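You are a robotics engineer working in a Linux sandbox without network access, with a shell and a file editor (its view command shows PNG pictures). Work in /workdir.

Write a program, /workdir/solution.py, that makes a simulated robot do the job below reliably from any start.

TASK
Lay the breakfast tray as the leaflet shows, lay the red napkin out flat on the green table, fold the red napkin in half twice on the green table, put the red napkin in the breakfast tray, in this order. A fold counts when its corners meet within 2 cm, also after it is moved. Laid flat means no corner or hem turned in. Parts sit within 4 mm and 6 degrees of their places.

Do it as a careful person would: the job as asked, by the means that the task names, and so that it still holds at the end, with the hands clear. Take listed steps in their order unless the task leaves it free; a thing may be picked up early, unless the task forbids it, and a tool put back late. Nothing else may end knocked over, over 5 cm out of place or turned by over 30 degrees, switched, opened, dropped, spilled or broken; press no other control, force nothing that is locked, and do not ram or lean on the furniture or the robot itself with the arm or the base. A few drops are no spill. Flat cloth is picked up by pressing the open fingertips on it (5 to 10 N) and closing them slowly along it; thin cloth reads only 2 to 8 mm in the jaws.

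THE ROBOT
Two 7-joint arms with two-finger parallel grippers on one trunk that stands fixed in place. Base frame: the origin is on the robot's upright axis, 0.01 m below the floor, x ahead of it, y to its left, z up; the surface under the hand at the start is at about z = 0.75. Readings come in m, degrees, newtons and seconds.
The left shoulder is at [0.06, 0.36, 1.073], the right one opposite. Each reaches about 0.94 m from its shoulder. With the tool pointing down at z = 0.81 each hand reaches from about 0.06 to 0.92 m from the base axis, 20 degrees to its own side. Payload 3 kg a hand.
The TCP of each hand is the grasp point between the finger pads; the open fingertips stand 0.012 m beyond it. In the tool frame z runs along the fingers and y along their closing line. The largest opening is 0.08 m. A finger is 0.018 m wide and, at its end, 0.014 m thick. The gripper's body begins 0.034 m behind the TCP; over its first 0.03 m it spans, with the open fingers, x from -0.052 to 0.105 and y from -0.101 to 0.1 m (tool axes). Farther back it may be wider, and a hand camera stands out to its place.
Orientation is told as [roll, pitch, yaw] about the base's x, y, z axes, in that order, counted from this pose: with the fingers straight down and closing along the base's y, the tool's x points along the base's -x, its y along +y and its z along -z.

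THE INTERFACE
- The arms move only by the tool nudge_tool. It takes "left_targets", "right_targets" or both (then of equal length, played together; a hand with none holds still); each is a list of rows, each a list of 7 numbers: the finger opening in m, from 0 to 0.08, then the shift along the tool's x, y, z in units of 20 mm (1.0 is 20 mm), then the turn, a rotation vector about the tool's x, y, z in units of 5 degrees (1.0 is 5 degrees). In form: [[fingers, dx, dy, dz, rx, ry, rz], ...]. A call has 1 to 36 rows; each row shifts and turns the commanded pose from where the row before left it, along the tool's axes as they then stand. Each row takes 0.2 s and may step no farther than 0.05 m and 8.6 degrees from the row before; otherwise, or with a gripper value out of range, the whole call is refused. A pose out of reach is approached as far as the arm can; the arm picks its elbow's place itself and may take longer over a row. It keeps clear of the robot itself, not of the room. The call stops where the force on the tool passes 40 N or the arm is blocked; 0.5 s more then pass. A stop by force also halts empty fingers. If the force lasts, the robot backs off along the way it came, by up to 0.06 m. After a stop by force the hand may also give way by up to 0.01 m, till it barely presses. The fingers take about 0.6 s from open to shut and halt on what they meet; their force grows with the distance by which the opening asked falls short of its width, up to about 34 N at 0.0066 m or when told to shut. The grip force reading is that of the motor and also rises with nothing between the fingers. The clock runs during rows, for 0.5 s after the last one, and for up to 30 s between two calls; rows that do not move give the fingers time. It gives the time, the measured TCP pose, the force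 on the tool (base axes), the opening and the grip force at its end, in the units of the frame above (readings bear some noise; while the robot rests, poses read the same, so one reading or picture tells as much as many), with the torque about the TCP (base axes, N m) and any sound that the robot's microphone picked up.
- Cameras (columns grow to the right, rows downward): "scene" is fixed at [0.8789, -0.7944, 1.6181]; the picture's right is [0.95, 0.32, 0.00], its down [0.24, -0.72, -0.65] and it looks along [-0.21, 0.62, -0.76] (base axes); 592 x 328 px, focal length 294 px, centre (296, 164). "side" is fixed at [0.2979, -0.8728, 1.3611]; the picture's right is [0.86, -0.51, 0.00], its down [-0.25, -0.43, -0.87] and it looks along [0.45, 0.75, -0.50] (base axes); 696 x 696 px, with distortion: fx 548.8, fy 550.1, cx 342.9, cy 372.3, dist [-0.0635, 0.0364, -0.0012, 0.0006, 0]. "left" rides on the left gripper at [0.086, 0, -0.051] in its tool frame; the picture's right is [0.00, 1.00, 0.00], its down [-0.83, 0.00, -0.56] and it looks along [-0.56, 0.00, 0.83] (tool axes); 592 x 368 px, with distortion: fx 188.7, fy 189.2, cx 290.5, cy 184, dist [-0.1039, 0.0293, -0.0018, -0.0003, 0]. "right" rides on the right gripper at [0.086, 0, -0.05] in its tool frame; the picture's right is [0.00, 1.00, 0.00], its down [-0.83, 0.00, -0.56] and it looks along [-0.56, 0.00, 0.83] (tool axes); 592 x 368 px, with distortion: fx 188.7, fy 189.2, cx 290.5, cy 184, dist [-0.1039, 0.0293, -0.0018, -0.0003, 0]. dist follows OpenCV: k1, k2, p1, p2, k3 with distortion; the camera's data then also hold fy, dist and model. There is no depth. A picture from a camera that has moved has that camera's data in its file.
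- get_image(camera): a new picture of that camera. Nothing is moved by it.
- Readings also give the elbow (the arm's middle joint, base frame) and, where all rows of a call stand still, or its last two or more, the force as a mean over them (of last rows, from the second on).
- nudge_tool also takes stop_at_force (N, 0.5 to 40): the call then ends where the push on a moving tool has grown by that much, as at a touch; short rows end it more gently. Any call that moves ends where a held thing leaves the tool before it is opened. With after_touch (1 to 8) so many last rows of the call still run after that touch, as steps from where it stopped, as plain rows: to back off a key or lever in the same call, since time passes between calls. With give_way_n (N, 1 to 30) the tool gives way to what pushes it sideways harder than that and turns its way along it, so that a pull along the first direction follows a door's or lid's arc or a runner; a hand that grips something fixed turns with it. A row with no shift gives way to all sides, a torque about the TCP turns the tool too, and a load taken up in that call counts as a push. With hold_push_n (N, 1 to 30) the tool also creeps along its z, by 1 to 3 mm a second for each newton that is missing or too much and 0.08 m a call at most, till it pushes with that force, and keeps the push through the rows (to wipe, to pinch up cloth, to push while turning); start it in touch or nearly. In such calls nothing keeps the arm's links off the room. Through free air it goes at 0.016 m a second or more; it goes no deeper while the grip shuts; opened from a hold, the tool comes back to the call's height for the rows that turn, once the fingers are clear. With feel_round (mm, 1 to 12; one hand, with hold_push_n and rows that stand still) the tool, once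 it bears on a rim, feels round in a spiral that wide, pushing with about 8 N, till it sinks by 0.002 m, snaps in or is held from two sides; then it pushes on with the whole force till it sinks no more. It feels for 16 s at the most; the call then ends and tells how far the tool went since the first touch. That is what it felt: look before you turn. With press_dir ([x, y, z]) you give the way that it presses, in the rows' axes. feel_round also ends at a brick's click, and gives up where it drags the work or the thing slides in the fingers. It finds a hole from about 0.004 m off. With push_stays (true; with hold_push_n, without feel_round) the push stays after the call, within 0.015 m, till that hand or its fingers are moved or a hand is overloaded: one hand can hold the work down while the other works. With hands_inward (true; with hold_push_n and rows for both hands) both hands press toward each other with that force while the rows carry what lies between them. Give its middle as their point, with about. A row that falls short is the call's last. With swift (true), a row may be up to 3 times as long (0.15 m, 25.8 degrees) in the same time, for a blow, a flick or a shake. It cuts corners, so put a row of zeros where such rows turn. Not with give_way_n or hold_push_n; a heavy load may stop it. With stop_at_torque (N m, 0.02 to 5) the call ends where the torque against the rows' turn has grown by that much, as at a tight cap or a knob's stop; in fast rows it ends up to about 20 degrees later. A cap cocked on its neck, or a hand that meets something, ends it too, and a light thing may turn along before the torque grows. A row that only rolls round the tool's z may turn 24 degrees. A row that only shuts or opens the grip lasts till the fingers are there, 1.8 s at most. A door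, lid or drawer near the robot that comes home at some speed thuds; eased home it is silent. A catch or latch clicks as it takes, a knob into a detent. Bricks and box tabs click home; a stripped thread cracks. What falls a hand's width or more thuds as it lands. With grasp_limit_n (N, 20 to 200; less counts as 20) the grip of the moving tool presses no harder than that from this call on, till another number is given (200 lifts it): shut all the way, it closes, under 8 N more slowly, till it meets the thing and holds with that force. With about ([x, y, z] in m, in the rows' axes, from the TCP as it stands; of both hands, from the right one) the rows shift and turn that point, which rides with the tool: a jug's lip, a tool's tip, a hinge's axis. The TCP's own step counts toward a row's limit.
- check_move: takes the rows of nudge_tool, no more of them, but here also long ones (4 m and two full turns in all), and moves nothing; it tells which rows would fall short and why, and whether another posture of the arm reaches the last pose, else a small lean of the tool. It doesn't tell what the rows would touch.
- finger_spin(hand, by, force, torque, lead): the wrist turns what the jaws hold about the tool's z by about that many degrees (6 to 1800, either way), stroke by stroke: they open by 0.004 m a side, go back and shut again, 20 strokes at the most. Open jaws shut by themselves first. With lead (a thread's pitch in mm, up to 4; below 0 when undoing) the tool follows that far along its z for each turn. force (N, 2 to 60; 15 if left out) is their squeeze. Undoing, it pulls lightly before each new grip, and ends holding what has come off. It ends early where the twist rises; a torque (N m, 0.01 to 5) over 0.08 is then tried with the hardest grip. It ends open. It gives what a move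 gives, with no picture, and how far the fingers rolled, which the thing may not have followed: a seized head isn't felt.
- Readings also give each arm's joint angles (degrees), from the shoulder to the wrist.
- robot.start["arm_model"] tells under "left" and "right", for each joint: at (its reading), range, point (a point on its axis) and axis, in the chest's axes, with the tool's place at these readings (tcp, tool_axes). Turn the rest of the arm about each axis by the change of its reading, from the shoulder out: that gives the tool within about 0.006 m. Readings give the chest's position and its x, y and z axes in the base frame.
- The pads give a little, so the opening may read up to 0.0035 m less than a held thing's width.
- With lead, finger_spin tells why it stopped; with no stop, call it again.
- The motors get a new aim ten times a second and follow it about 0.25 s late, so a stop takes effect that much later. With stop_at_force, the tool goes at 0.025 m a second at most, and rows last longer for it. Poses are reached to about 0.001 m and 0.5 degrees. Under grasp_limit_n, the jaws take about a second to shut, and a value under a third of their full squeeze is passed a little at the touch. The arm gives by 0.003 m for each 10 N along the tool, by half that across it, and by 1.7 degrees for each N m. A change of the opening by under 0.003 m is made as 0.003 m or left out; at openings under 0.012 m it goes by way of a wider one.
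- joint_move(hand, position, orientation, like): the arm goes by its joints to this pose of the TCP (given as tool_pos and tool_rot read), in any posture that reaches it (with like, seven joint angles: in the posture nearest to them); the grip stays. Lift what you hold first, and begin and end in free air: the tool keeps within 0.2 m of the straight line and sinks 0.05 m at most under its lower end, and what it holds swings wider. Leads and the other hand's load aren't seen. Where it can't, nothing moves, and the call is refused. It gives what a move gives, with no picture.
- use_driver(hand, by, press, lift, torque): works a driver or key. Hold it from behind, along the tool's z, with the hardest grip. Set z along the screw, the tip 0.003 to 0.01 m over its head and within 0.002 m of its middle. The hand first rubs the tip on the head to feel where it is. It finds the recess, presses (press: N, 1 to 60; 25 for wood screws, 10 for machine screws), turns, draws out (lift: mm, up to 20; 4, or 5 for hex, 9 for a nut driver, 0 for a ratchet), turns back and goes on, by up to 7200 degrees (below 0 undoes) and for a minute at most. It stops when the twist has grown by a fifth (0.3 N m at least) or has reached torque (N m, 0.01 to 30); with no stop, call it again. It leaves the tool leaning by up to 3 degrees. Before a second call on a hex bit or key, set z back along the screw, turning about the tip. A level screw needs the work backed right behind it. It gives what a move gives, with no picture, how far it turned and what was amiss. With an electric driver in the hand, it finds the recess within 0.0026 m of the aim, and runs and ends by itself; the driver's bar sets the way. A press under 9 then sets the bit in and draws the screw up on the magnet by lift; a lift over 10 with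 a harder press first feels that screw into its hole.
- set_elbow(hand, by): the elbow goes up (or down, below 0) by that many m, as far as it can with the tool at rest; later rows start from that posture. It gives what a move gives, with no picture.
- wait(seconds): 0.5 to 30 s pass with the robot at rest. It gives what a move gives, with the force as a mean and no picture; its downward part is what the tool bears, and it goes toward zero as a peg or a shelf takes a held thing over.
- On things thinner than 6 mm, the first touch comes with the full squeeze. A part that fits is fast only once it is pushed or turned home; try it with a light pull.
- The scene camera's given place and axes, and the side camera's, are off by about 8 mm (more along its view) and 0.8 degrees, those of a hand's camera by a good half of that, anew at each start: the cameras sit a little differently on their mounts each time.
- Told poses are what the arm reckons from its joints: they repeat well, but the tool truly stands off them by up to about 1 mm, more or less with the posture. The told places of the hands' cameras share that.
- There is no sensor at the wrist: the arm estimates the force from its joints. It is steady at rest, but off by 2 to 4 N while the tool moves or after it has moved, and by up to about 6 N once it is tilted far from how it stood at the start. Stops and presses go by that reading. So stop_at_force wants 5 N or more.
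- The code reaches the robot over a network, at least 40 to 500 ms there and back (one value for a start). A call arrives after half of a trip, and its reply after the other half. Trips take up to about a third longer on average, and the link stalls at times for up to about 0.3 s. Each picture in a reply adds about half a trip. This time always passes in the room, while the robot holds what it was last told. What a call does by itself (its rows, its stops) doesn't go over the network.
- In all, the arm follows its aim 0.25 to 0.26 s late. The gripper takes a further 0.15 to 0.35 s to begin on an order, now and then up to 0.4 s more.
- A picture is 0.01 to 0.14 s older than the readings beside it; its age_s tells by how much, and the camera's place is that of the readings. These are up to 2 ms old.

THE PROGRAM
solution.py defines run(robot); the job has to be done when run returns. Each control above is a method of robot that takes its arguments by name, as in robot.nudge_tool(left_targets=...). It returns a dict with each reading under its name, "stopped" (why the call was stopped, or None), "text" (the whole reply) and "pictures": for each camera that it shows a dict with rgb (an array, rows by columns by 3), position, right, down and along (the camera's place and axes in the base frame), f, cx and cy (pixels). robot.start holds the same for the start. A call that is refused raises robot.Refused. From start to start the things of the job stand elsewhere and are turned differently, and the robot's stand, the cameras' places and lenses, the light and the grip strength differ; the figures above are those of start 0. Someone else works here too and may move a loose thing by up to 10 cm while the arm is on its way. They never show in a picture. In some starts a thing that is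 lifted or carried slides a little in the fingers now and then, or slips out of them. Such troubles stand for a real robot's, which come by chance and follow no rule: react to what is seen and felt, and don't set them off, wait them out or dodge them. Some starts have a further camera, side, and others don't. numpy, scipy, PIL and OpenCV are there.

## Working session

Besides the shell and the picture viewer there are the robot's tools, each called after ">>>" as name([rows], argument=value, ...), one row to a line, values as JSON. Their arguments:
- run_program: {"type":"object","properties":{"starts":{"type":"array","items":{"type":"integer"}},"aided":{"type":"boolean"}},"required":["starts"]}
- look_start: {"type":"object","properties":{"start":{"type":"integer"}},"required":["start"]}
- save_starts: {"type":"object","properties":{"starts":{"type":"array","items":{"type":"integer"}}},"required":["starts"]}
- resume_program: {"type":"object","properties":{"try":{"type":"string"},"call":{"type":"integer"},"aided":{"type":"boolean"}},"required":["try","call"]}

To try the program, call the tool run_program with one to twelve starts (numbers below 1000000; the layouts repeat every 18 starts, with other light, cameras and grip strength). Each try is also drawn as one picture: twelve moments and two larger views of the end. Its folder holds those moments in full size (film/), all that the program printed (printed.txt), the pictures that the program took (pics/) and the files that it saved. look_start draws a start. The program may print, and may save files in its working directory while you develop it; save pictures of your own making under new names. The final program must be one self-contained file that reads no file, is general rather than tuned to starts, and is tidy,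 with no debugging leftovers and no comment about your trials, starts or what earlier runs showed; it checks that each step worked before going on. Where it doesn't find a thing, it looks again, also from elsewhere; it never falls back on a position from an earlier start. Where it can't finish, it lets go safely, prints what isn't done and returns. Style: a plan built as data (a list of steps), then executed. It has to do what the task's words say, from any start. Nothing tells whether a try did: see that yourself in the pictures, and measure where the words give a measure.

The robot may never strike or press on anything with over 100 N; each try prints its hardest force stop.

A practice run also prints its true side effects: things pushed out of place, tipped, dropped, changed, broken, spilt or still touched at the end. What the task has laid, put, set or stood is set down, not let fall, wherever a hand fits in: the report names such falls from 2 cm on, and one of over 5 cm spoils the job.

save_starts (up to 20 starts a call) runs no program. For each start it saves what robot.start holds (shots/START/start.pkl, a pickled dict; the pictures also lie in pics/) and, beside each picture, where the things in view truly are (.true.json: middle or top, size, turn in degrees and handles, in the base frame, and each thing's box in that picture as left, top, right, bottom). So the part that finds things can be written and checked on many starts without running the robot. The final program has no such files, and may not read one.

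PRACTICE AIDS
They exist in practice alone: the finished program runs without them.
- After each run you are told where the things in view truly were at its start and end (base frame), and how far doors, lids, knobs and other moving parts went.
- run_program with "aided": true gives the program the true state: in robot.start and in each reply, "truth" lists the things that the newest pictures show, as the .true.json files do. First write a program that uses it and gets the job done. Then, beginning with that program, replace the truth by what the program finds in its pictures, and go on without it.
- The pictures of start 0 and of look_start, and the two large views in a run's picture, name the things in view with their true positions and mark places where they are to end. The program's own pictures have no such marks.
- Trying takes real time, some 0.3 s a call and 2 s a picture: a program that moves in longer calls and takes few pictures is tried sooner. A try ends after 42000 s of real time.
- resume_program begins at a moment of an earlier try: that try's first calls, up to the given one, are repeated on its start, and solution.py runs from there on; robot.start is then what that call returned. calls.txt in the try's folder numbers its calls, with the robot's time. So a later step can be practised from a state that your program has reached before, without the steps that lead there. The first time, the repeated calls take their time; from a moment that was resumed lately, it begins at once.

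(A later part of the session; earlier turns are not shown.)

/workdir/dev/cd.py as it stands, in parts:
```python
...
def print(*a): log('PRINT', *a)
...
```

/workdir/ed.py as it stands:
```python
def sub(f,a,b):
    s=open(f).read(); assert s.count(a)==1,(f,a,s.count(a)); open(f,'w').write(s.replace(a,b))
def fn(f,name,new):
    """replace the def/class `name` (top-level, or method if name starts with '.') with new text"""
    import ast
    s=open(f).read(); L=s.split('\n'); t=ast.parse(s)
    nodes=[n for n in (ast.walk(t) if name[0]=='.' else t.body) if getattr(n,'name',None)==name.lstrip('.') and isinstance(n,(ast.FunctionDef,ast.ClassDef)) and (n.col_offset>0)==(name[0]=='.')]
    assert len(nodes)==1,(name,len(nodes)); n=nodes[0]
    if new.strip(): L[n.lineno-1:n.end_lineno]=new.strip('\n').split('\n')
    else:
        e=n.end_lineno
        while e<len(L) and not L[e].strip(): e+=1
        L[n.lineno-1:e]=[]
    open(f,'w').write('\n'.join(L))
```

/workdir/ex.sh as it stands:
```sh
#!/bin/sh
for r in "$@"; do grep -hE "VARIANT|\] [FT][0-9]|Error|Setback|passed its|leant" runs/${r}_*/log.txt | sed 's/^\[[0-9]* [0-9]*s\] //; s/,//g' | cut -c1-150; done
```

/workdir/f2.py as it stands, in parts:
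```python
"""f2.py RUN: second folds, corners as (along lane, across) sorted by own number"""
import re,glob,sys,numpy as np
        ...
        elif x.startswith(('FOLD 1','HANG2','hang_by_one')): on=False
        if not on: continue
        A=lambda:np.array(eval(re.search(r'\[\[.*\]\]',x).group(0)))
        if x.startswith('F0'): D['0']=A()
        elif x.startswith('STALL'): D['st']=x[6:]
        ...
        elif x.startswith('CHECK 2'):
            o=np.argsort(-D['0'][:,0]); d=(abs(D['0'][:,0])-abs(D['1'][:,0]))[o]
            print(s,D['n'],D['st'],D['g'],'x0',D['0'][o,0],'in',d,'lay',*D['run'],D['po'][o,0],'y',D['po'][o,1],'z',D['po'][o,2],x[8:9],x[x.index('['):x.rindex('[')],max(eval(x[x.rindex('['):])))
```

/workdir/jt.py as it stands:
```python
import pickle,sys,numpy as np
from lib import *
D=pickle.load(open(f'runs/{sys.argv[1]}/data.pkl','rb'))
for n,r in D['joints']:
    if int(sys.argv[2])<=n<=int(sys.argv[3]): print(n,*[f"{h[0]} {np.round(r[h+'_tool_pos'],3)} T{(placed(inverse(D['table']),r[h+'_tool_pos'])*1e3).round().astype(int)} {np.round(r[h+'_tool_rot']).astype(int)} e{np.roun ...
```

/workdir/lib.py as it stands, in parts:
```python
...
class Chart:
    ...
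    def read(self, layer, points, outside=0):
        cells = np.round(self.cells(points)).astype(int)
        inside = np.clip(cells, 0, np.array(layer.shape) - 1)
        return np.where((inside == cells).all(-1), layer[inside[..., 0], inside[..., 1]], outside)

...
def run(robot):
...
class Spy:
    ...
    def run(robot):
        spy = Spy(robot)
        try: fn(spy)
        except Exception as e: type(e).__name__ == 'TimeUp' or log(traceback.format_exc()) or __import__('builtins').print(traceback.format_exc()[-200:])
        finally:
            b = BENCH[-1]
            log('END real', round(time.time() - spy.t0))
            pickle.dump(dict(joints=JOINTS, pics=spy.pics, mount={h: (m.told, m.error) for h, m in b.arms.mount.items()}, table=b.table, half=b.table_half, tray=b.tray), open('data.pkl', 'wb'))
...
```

```bash
cd /workdir && for s in 54 55 61 68; do grep -E "PROBE|KSHOT|PACKET|slide_packet|draw_over|CYCLE|CHECK 2 True" runs/092_start$s/log.txt | sed 's/,//g' | cut -c1-190; echo; done; for s in 57 64 66 69 70; do grep -A22 "FOLD 2" runs/092_start$s/log.txt | grep -E "F0|STALL|F1 |CHECK 1" | sed 's/,//g; s/ [0-9]*s\]/]/' | awk '!a[$0]++' | tr '\n' ' ' | sed 's/\[[0-9]*\] F0/\n'$s' F0/g' | cut -c1-210; done
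```

```text
[879 1768s] CHECK 2 True [191 191 191 187] 2 [ 7 11  3  6] [39 13 11 27 38 13]
[897 1803s] PROBE 2 [2.9 3.3 3.1 2.4] [[0 -3] [38 -5] [12 -2] [1 6]] [39 13 11 27 38 13] [38 12 10 26 38 13]
[900 1808s] KSHOT out [38 12 10 26 38 13]
[904 1819s] KSHOT in [38 12 10 26 38 13]
[908 1825s] packet_frame ('PACKET' [38 12 10 26 38 13])
[916 1846s] slide_packet ([[-134 -5 6] [-97 -7 0] [-123 -5 0] [-133 4 2]] [37 13 10 26 37 13])
[927 1874s] draw_over_rim ([[-120 -48 43] [-112 -50 11] [-119 -48 29] [-124 -42 42]] [33 14 7 19 34 15])
[929 1877s] packet_frame ('PACKET' [33 14 7 19 34 15])
[935 1888s] slide_packet ([[-127 2 14] [-125 -1 6] [-120 2 7] [-130 9 10]] [9 10 9 5 12 13])
[937 1891s] packet_frame ('PACKET' [9 10 9 5 12 13])
[937 1891s] CYCLE [9 10 9 5 12 13]

[995 2123s] CHECK 2 True [191 181 177 183] 5 [16  8  9  6] [19 7 32 15 29 31]
[1013 2159s] PROBE 2 [3.9 4.5 4.0 3.5] [[2 -10] [10 6] [4 -7] [34 -9]] [19 7 32 15 29 31] [19 6 32 14 30 31]
[1016 2164s] KSHOT out [19 6 32 14 30 31]
[1020 2174s] KSHOT in [19 6 32 14 30 31]
[1024 2180s] packet_frame ('PACKET' [19 6 32 14 30 31])
[1033 2205s] slide_packet ([[-126 -14 2] [-120 1 11] [-125 -11 8] [-94 -12 2]] [19 7 32 13 30 31])
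[1045 2238s] draw_over_rim ([[-96 -90 25] [-92 -73 32] [-94 -82 31] [-92 -89 23]] [19 11 5 9 19 11])
[1047 2240s] packet_frame ('PACKET' [19 11 5 9 19 11])
[1053 2253s] slide_packet ([[-127 -11 9] [-118 5 17] [-123 -5 15] [-123 -9 8]] [19 9 4 11 17 8])
[1055 2255s] packet_frame ('PACKET' [19 9 4 11 17 8])
[1055 2255s] CYCLE [19 9 4 11 17 8]

[679 1403s] CHECK 2 True [183 184 187 182] 4 [12  3  5 11] [3 5 57 6 55 53]
[697 1439s] PROBE 2 [2.8 3.3 2.6 2.5] [[1 1] [4 3] [4 -2] [57 -6]] [3 5 57 6 55 53] [4 6 57 5 54 53]
[701 1449s] KSHOT out [4 6 57 5 54 53]
[705 1460s] KSHOT in [4 6 57 5 54 53]
[709 1466s] packet_frame ('PACKET' [4 6 57 5 54 53])
[718 1490s] slide_packet ([[-130 -2 4] [-128 0 2] [-127 -6 2] [-75 -8 0]] [3 5 56 6 54 53])
[729 1520s] draw_over_rim ([[-131 -5 34] [-132 -3 34] [-130 -9 32] [-131 -16 15]] [2 5 22 7 23 18])
[731 1523s] packet_frame ('PACKET' [2 5 22 7 23 18])
[738 1538s] slide_packet ([[-124 3 11] [-127 5 10] [-126 -1 9] [-123 -8 6]] [3 5 12 6 14 8])
[740 1541s] packet_frame ('PACKET' [3 5 12 6 14 8])
[740 1541s] CYCLE [3 5 12 6 14 8]

[986 1963s] CHECK 2 True [191 185 190 183] 2 [7 9 6 7] [12 6 9 9 12 6]
[1004 1996s] PROBE 2 [3.2 3.8 3.8 3.3] [[2 -4] [6 6] [3 -2] [8 -4]] [12 6 9 9 12 6] [11 5 8 9 12 5]
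[1007 2000s] KSHOT out [11 5 8 9 12 5]
[1011 2011s] KSHOT in [11 5 8 9 12 5]
[1015 2016s] packet_frame ('PACKET' [11 5 8 9 12 5])
[1023 2036s] slide_packet ([[-129 -8 8] [-126 1 8] [-127 -6 4] [-122 -9 2]] [9 5 9 8 12 6])
[1034 2064s] draw_over_rim ([[-120 -68 36] [-116 -59 35] [-120 -68 30] [-117 -71 28]] [10 6 9 11 14 5])
[1036 2067s] packet_frame ('PACKET' [10 6 9 11 14 5])
[1042 2078s] slide_packet ([[-126 4 16] [-122 12 15] [-126 4 11] [-125 -1 10]] [9 5 8 10 14 5])
[1044 2081s] packet_frame ('PACKET' [9 5 8 10 14 5])
[1044 2081s] CYCLE [9 5 8 10 14 5]


57 F0 [[185 -93 2] [-177 -83 2] [-190 -94 1] [188 -96 1]] [348] F1 [[148 -91 3] [-143 -84 2] [-160 -88 1] [159 -89 1]] [3.1 3.1] 
57 F0 [[183 -88 4] [-185 -98 2] [-190 -97 1] [185 -91 1]] [642] F1 [[148 -88 2] [-147 -101 2] [-158 -99 1] [161 -84 1]] [2.2 3.1] 
57 F0 [[174 -91 2] [-174 -99 2] [-188 -96 1] [187 -88 1]] [662] STALL [2.8 15.2] [665] F1 [[154 -79 2] [-149 -88 2] [-166 -83 1] [161 -78 1]] [2.8 13.9] 
57 F0 [[182 -80 2] [-174 -95 2] [-188 -92 1] [189 -79 1]] [686] F1 [[160 -71 2] [-146 -91 2] [-162 -87 1] [165 -72 1]] [2.8 3.1] 
57 F0 [[179 -82 8] [-186 -99 2] [-187 -99 1] [183 -86 11]] [948] F1 [[144 -83 6] [-149 -102 1] [-157 -100 1] [157 -78 13]] [2.2 3.1] 
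57 F0 [[170 -90 5] [-181 -94 2] [-187 -92 1] [184 -85 12]] [969] F1 [[143 -86 5] [-148 -91 1] [-159 -88 1] [156 -79 13]] [2.5 3.1] 
57 F0 [[170 -89 5] [-181 -93 1] [-189 -90 1] [184 -83 13]] [990] F1 [[143 -83 5] [-148 -92 1] [-158 -87 1] [156 -76 14]] [3.1 3.1] 

64 F0 [[-187 89 -1] [-169 84 0] [184 94 11] [181 88 7]] [512] STALL [3.1 14.8] [515] F1 [[-161 78 -1] [-144 74 0] [149 91 10] [146 86 7]] [3.0 12.0] 
64 F0 [[6 180 -1] [5 162 0] [24 -179 10] [19 -175 7]] [538] F1 [[9 159 24] [9 135 0] [24 -140 4] [10 -153 8]] [2.3 2.2] 
64 F0 [[185 -188 -1] [-185 -188 -1] [-188 173 0] [184 181 -1]] [590] F1 [[160 -192 -1] [-164 -189 -1] [-167 181 0] [162 180 -1]] [2.2 2.2] 
64 F0 [[-189 92 -1] [-187 97 -1] [181 95 10] [181 90 8]] [614] STALL [12.8 3.4] [617] F1 [[-149 108 -1] [-146 110 -1] [141 98 10] [141 94 8]] [3.0 3.4] 
64 F0 [[189 95 2] [-181 87 7] [-191 86 -1] [166 71 -1]] [833] F1 [[149 97 5] [-144 86 8] [-160 82 -1] [128 73 -1]] [3.0 3.4] 

66 F0 [[-190 93 1] [186 98 1] [186 96 8] [-181 88 6]] [468] F1 [[-160 85 1] [157 91 1] [149 94 8] [-145 85 5]] [3.0 3.0] 
66 F0 [[-191 95 1] [-186 91 2] [186 92 6] [185 94 6]] [821] STALL [16.2 3.0] [824] F1 [[-169 80 2] [-159 81 2] [154 88 6] [154 89 5]] [15.0 2.7] 
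66 F0 [[-192 90 2] [-180 93 1] [186 87 5] [185 89 5]] [844] STALL [12.9 3.0] [847] F1 [[-162 88 3] [-146 91 1] [160 79 5] [158 82 5]] [3.3 3.0] [893] STALL [10.2 2.1] 

69 F0 [[-186 -94 1] [181 -97 4] [185 -96 7] [-187 -90 7]] [976] STALL [13.6 3.1] [979] F1 [[-149 -97 1] [150 -96 6] [148 -97 7] [-148 -92 7]] [2.4 3.1] 
69 F0 [[-185 -91 1] [180 -96 8] [174 -101 7] [-185 -86 8]] [1000] STALL [2.4 8.8] [1003] F1 [[-148 -94 1] [154 -90 8] [147 -94 7] [-148 -86 7]] [2.4 3.1] 
69 F0 [[-187 -87 1] [184 -96 9] [174 -102 7] [-187 -79 7]] [1023] STALL [3.1 14.6] [1026] F1 [[-156 -83 1] [161 -87 9] [150 -96 6] [-157 -76 7]] [3.1 13.3] 
69 F0 [[-189 -79 1] [185 -90 9] [174 -98 7] [-190 -72 8]] [1056] STALL [2.7 15.0] [1059] F1 [[-161 -75 1] [159 -86 9] [145 -96 5] [-162 -68 7]] [3.4 14.6] 

70 F0 [[185 96 7] [181 89 5] [-188 81 1] [-188 83 2]] [689] STALL [14.4 14.2] [692] F1 [[128 113 4] [155 81 9] [-163 80 2] [-162 81 3]] [8.3 3.2] 
70 F0 [[167 105 4] [191 76 9] [-180 94 1] [-182 93 2]] [714] STALL [3.4 10.3] [717] F1 [[141 103 3] [158 77 9] [-158 91 2] [-158 89 3]] [3.1 8.6] 
70 F0 [[167 107 4] [184 83 9] [-185 88 2] [-186 85 3]] [737] STALL [3.2 14.6] [740] F1 [[144 99 5] [158 77 8] [-160 80 2] [-162 76 3]] [3.2 13.4] 
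70 F0 [[172 100 6] [185 79 8] [-188 83 2] [-189 80 3]] [760] STALL [3.5 14.4] [763] F1 [[143 99 5] [156 78 8] [-161 77 2] [-161 75 3]] [3.4 13.4] 
70 F0 [[173 101 6] [186 82 7] [-188 85 2] [-188 81 3]] [785] STALL [3.4 14.4] [788] F1 [[144 98 5] [158 77 8] [-160 81 2] [-160 77 3]] [3.2 13.4] 
70 F0 [[171 101 6] [184 81 8] [-188 83 2] [-188 80 3]] [808] STALL [3.4 14.3] [811] F1 [[142 99 4] [157 78 8] [-161 78 2] [-161 74 3]] [3.4 13.2] 
70 F0 [[23 -174 5] [0 -186 8] [21 186 2] [17 187 3]] [845] F1 [[14 -124 21] [7 -147 10] [19 168 3] [8 152 2]] [2.2 2.2] 
70 F0 [[180 92 7] [182 96 8] [-192 93 3] [-190 87 3]] [937] STALL [15.0 4.8] [940] F1 [[143 95 8] [154 93 9] [-143 124 2] [-141 119 3]] [14.4 3.1] 
70 F0 [[170 100 9] [181 99 9] [-186 96 3] [-182 89 3]] [961] F1 [[143 93 8] [155 89 9] [-160 86 3] [-151 85 3]] [3.1 3.1] 
```

```bash
cd /workdir && grep -h "CHECK 1" runs/092_*/log.txt | sed 's/,//g' | cut -c1-120; grep -hE "^\[[0-9]+ [0-9]+s\] lay" runs/092_*/log.txt | grep -oE "\], (1[01234][0-9]|-[4567][0-9]), 'run[0-9]+', \[[0-9]\.., [0-9]\." | sort | uniq -c | head -30
```

```text
[854 1724s] CHECK 1 True [190 374 180 372] 7 [3 4 4 0] [373 368 8 12 374 369]
[592 1229s] CHECK 1 True [182 373 185 371] 3 [2 1 2 1] [370 377 2 11 371 378]
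[970 2077s] CHECK 1 True [181 369 186 376] 5 [2 4 1 2] [368 370 18 2 362 364]
[332 618s] CHECK 1 True [186 376 188 374] 2 [3 2 4 3] [362 375 4 17 365 378]
[626 1241s] CHECK 1 True [185 375 187 375] 4 [2 3 6 3] [368 372 5 5 371 375]
[932 1874s] CHECK 1 True [185 373 187 375] 2 [2 4 3 4] [366 366 6 1 369 370]
[411 818s] CHECK 1 True [177 376 189 369] 9 [ 3 10  6  3] [14 386 368 373 355 42]
[653 1348s] CHECK 1 True [186 375 188 371] 4 [0 4 7 3] [2 371 362 372 364 26]
[497 997s] CHECK 1 True [188 371 182 376] 6 [ 2  5 11  1] [18 372 368 354 350 8]
[600 1204s] CHECK 1 True [188 371 179 376] 5 [3 6 6 1] [5 370 370 368 368 5]
[818 1690s] CHECK 1 True [190 374 181 374] 9 [4 2 9 1] [370 380 33 13 348 358]
[453 874s] CHECK 1 True [186 379 188 374] 2 [3 4 5 3] [376 376 11 7 367 367]
[807 1638s] CHECK 1 True [186 377 188 373] 3 [3 7 4 2] [6 377 376 372 371 2]
[1084 2234s] CHECK 1 False [184 374 181 372] 3 [3 4 9 1] [7 377 376 370 369 6]
[671 1279s] CHECK 1 True [190 367 187 373] 5 [4 3 4 3] [15 362 365 368 371 7]
[960 1905s] CHECK 1 True [191 371 179 371] 8 [5 3 8 2] [9 373 372 373 371 2]
[429 777s] CHECK 1 False [182 369 196 376] 12 [ 1  5  7 12] [50 397 374 370 346 24]
[961 1922s] CHECK 1 True [190 367 186 374] 4 [3 3 1 3] [368 371 7 5 368 372]
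[675 1495s] CHECK 1 True [193 372 180 374] 8 [5 4 6 2] [7 373 373 370 370 2]
[921 2060s] CHECK 1 True [185 373 187 373] 2 [3 5 3 3] [5 372 370 375 372 6]
[442 876s] CHECK 1 True [185 371 185 375] 2 [3 2 5 3] [373 377 8 5 367 371]
      2 ], -53, 'run130', [2.1, 2.
      1 ], -61, 'run130', [2.1, 2.
      1 ], 119, 'run80', [2.2, 2.
      1 ], 126, 'run130', [1.7, 2.
      1 ], 126, 'run130', [2.0, 2.
      2 ], 126, 'run130', [2.2, 2.
      4 ], 127, 'run130', [2.2, 2.
      2 ], 127, 'run80', [2.2, 2.
      3 ], 130, 'run30', [2.2, 2.
      1 ], 133, 'run30', [2.1, 2.
      2 ], 133, 'run30', [2.2, 2.
      1 ], 140, 'run80', [2.1, 2.
```

```bash
cd /workdir && cat > /tmp/e.py <<'EOF'
from ed import *
sub('f2.py',"""D['run']=re.search(r"(-?\\d+), 'run(\\d+)",x).groups()""","""D['run']=re.search(r"(-?\\d+), 'run(\\d+)', (\\[.*?\\])",x).groups()""")
sub('f2.py',"""        if not on: continue
        A=lambda:np.array(eval(re.search(r'\\[\\[.*\\]\\]',x).group(0)))
""","""        A=lambda:np.array(eval(re.search(r'\\[\\[.*\\]\\]',x).group(0)))
        if x.startswith('F0') and not on and abs(A()[:,:2]).min()>120: a=A(); lower=a[:,0]>0; face='+' if np.cross(a[1]-a[0],a[2]-a[1])[2]>0 else '-'
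        if not on: continue
""")
s=open('f2.py').read(); s=s[:s.index("            o=np.argsort")]+"""            fr=D['0'][:,0]>0; o=np.argsort(np.where(fr,lower*1,3-lower*1)); sg=np.sign(D['0'][0,1]); left=(sg>0)==(abs(int(D['run'][0]))<90)
            R=lambda k,i:' '.join(str(abs(v)) for v in D[k][o,i]); G=lambda g:eval(g)[::1 if left else -1]
            print(s,D['n'],face,''.join(str(k+1) for k in o),'S'*bool(D['st']),*G(D['g']),'>',G(D['run'][2])[0],'| x',R('0',0),'>',R('1',0),'>',R('po',0),'| y',R('0',1),'>',R('1',1),'>',R('po',1),'|',x[8:9],max(eval(x[x.rindex('['):])))
"""
open('f2.py','w').write(s.replace('sorted by own number','bottom to top; readings open side first'))
EOF
python3 /tmp/e.py; python3 f2.py 092
```

```text
54 857 + 2341  4.2 3.2 > 4.0 | x 187 182 187 186 > 148 147 148 145 > 119 139 152 146 | y 83 83 90 96 > 85 84 92 97 > 72 89 90 98 | T 39
55 595 + 2341  3.1 3.4 > 3.1 | x 182 189 189 188 > 144 155 154 148 > 131 157 160 137 | y 85 93 94 96 > 89 91 80 85 > 91 79 74 97 | F 34
55 973 + 4123  4.5 3.1 > 4.2 | x 181 188 180 182 > 143 150 135 135 > 120 143 147 144 | y 82 94 96 96 > 84 95 95 100 > 75 97 80 94 | T 32
57 335 - 1432  3.1 3.1 > 3.1 | x 185 188 190 177 > 148 159 160 143 > 135 161 158 133 | y 93 96 94 83 > 91 89 88 84 > 94 80 84 89 | F 30
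57 674 - 1432  3.1 2.8 > 3.1 | x 182 189 188 174 > 160 165 162 146 > 151 160 165 137 | y 80 79 92 95 > 71 72 87 91 > 74 72 78 94 | F 33
57 978 - 1432  3.1 3.1 > 2.8 | x 170 184 189 181 > 143 156 158 148 > 129 143 161 144 | y 89 83 90 93 > 83 76 87 92 > 87 57 77 89 | F 33
61 414 - 3412  3.0 2.6 > 3.0 | x 198 182 186 173 > 166 156 163 146 > 144 158 162 141 | y 50 89 90 90 > 52 84 79 84 > 70 75 74 89 | F 27
61 656 - 4321  3.3 3.0 > 3.3 | x 175 184 188 186 > 131 140 148 147 > 101 143 147 148 | y 80 89 94 93 > 87 95 97 95 > 56 89 86 88 | T 57
64 603 - 3412 S 3.4 3.0 > 3.4 | x 181 181 189 187 > 141 141 149 146 > 130 139 148 147 | y 95 90 92 97 > 98 94 108 110 > 94 89 103 105 | F 20
64 821 + 1432  3.4 3.0 > 3.4 | x 189 166 191 181 > 149 128 160 144 > 134 142 164 139 | y 95 71 86 87 > 97 73 82 86 > 98 87 79 88 | F 35
66 456 + 3214  3.0 3.0 > 3.0 | x 186 186 190 181 > 149 157 160 145 > 135 163 157 134 | y 96 98 93 88 > 94 91 85 85 > 94 78 84 91 | F 33
66 833 - 3412 S 3.3 3.0 > 3.3 | x 186 185 192 180 > 160 158 162 146 > 150 159 164 136 | y 87 89 90 93 > 79 82 88 91 > 78 70 80 96 | F 35
68 674 + 1234  5.3 3.4 > 5.0 | x 178 184 184 187 > 144 150 142 141 > 132 145 139 121 | y 96 93 89 94 > 94 91 94 99 > 96 81 85 99 | F 31
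68 963 - 4321  3.6 3.9 > 3.4 | x 186 188 185 186 > 149 151 145 144 > 136 141 145 141 | y 86 84 85 94 > 88 87 87 97 > 92 94 86 98 | T 12
70 949 - 1234  3.1 3.1 > 3.1 | x 170 181 186 182 > 143 155 160 151 > 133 164 162 143 | y 100 99 96 89 > 93 89 86 85 > 90 74 80 86 | F 35
71 445 + 4123  4.2 2.7 > 3.9 | x 183 189 184 188 > 145 151 146 148 > 133 145 146 143 | y 92 89 99 96 > 91 90 99 96 > 91 91 91 93 | F 13
```

```bash
cd /workdir
grep -h VARIANT runs/04[01]_*/log.txt runs/05[345]_*/log.txt runs/06[6-9]_*/log.txt runs/07[012]_*/log.txt | cut -c1-200; sed -n '340,349p' runs/092_start57/calls.txt | cut -c1-160; python3 jt.py 092_start57 342 348 | cut -c1-200; grep -hE "F1|F2" runs/053_*/log.txt runs/084_*/log.txt runs/078_*/log.txt | cut -c1-120
```

```text
[0 0s] VARIANT {'to': 0.006, 'tg': 0.05, 'ti': 0.003}
[0 0s] VARIANT {'two': 0.025, 'gap': 0.08, 'push': 5, 'cg': 0.055}
[0 0s] VARIANT {'f': 'stepwise'}
[0 0s] VARIANT {'f': 'pinch_trials', 'order': [0, 3, 1, 2], 'list': [{'to': 0.0025, 'lim': 200}, {'rows': 12}, {'to': 0.0025, 'lim': 200, 'dx': 0.005}, {'to': 0.0025, 'lim': 200, 'push2': 15, 'dx': -0
[0 0s] VARIANT {'f': 'pinch_trials', 'order': [0, 3, 1, 2], 'list': [{'rows': 12}, {'dx': 0.005}, {'to': 0.001, 'lim': 200, 'push2': 15, 'dx': -0.005}, {'gap': 0.06}, {'rows': 28, 'to': 0.001, 'lim': 
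[0 0s] VARIANT {'f': 'in_place'}
[0 0s] VARIANT {'f': 'in_place', 'steps': [0.08, 0.07, 0.055, 0.04, 0.025, 0.012, 0]}
[0 0s] VARIANT {'f': 'in_place', 'g0': [0.08, 0.055], 'seq': [[0.045, 0.055, 5], [0.02, 0.035, 5], [0, 0, 5]], 'dz': 0.015}
[0 0s] VARIANT {'f': 'in_place', 'g0': [0.08, 0.06], 'seq': [[0.04, None, 5], [0, None, 5], [None, 0, 0]], 'dz': 0.01}
[0 0s] VARIANT {'f': 'in_place', 'g0': [0.08, 0.08], 'seq': [[0.05, 0.08, 5], [0.01, 0.04, 5], [0, 0, 5]]}
[0 0s] VARIANT {'f': 'in_place', 'g0': [0.05, 0.05], 'seq': [[0.03, 0.03, 5], [0, 0, 5]]}
[0 0s] VARIANT {'f': 'in_place', 'g0': [0.054, 0.054], 'seq': [[0.016, 0.016, 7], [0, 0, -0.0015]]}
340 626.0 s joint_move
341 628.0 s nudge_tool
342 628.1 s get_image
343 628.3 s get_image
344 629.0 s check_move
345 631.0 s nudge_tool
346 633.2 s nudge_tool
347 640.2 s nudge_tool
348 641.2 s nudge_tool
349 643.8 s nudge_tool
345 l [0.564 0.17  0.794] T[-127  336   52] [  0   0 -61] e[0.31 0.44 1.27] F[ 2 -1  0] r [0.641 0.032 0.795] T[-57 196  52] [  0   0 120] e[ 0.39 -0.36  1.09] F[0 0 0]
346 l [0.563 0.169 0.759] T[-128  336   17] [  0   0 -61] e[0.32 0.44 1.25] F[ 1 -1  1] r [0.641 0.033 0.759] T[-57 196  17] [  0   0 120] e[ 0.39 -0.35  1.08] F[0 0 0]
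347 l [0.564 0.168 0.756] T[-127  335   14] [  0   0 -61] e[0.33 0.44 1.25] F[ 2 -1  7] r [0.641 0.033 0.757] T[-56 196  15] [  0   0 120] e[ 0.39 -0.35  1.08] F[-2 -1 10]
348 l [0.564 0.17  0.761] T[-127  337   19] [  0   0 -61] e[0.32 0.44 1.25] F[ 0 -2  0] r [0.641 0.032 0.76 ] T[-57 196  17] [  0   0 120] e[ 0.39 -0.35  1.08] F[0 1 0]
[15 688s] F1 0.08 [[-181, 91, 6], [181, 94, 1], [186, 93, 0], [-189, 84, 0]] [80.0, 80.0] [4, 6] [np.float64(2.8), np.fl
[17 690s] F1 0.07 [[-176, 90, 6], [175, 95, 1], [180, 95, 0], [-184, 84, 0]] [69.3, 68.6] [4, 5] [np.float64(2.6), np.fl
[19 692s] F1 0.06 [[-172, 90, 6], [170, 96, 1], [174, 95, 0], [-180, 84, 0]] [59.2, 59.2] [5, 5] [np.float64(2.5), np.fl
[21 694s] F1 0.05 [[-167, 90, 6], [167, 94, 1], [171, 94, 0], [-175, 83, 0]] [49.7, 49.3] [6, 5] [np.float64(2.5), np.fl
[23 696s] F1 0.04 [[-162, 89, 6], [161, 96, 1], [165, 94, 0], [-170, 83, 0]] [39.2, 38.8] [5, 6] [np.float64(2.2), np.fl
[25 699s] F1 0.03 [[-157, 89, 6], [157, 94, 1], [161, 94, 0], [-165, 83, 0]] [29.0, 28.7] [4, 3] [np.float64(2.4), np.fl
[27 702s] F1 0.02 [[-152, 88, 6], [151, 94, 1], [155, 94, 0], [-161, 82, 0]] [18.9, 19.2] [5, 5] [np.float64(2.4), np.fl
[29 704s] F1 0.01 [[-147, 89, 7], [147, 94, 1], [152, 94, 0], [-158, 82, 1]] [9.5, 8.0] [6, 5] [np.float64(2.2), np.floa
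[31 707s] F1 0 [[-143, 88, 7], [144, 95, 1], [148, 94, 0], [-158, 78, 3]] [2.8, 3.2] [5, 5] [np.float64(2.3), np.float64
[35 709s] F2 [[-129, 90, 6], [128, 92, 1], [133, 93, 0], [-144, 81, 2]]
[8 700s] F1 [[165, -90], [160, -90], [-157, -98], [-158, -98]] [23.2, 23.2]
[11 702s] F1 [[162, -90], [157, -90], [-153, -99], [-154, -99]] [15.8, 16.1]
[14 703s] F1 [[162, -88], [156, -87], [-154, -96], [-154, -96]] [7.8, 14.5]
[17 705s] F1 [[162, -86], [156, -85], [-153, -95], [-154, -95]] [5.2, 14.4]
[20 706s] F1 [[161, -86], [155, -85], [-153, -94], [-154, -95]] [2.9, 14.4]
[24 712s] F2 [-54 -76 -99 -90] [ 4 42 52 39] spread 66 [2.9, 3.5]
[8 698s] F1 [[174, -91, 0], [170, -90, 2], [-170, -96, 2], [-171, -96, 1]] [47.9, 48.1]
[10 706s] F1 [[164, -92, 0], [160, -91, 2], [-159, -97, 2], [-161, -97, 1]] [28.9, 29.8]
[12 710s] F1 [[136, -101, 0], [125, -103, 1], [-147, -96, 2], [-148, -96, 1]] [2.9, 3.4]
[15 712s] F2 [[134, -105, 0], [123, -104, 1], [-145, -96, 2], [-147, -96, 1]] [2.9, 3.4]
```

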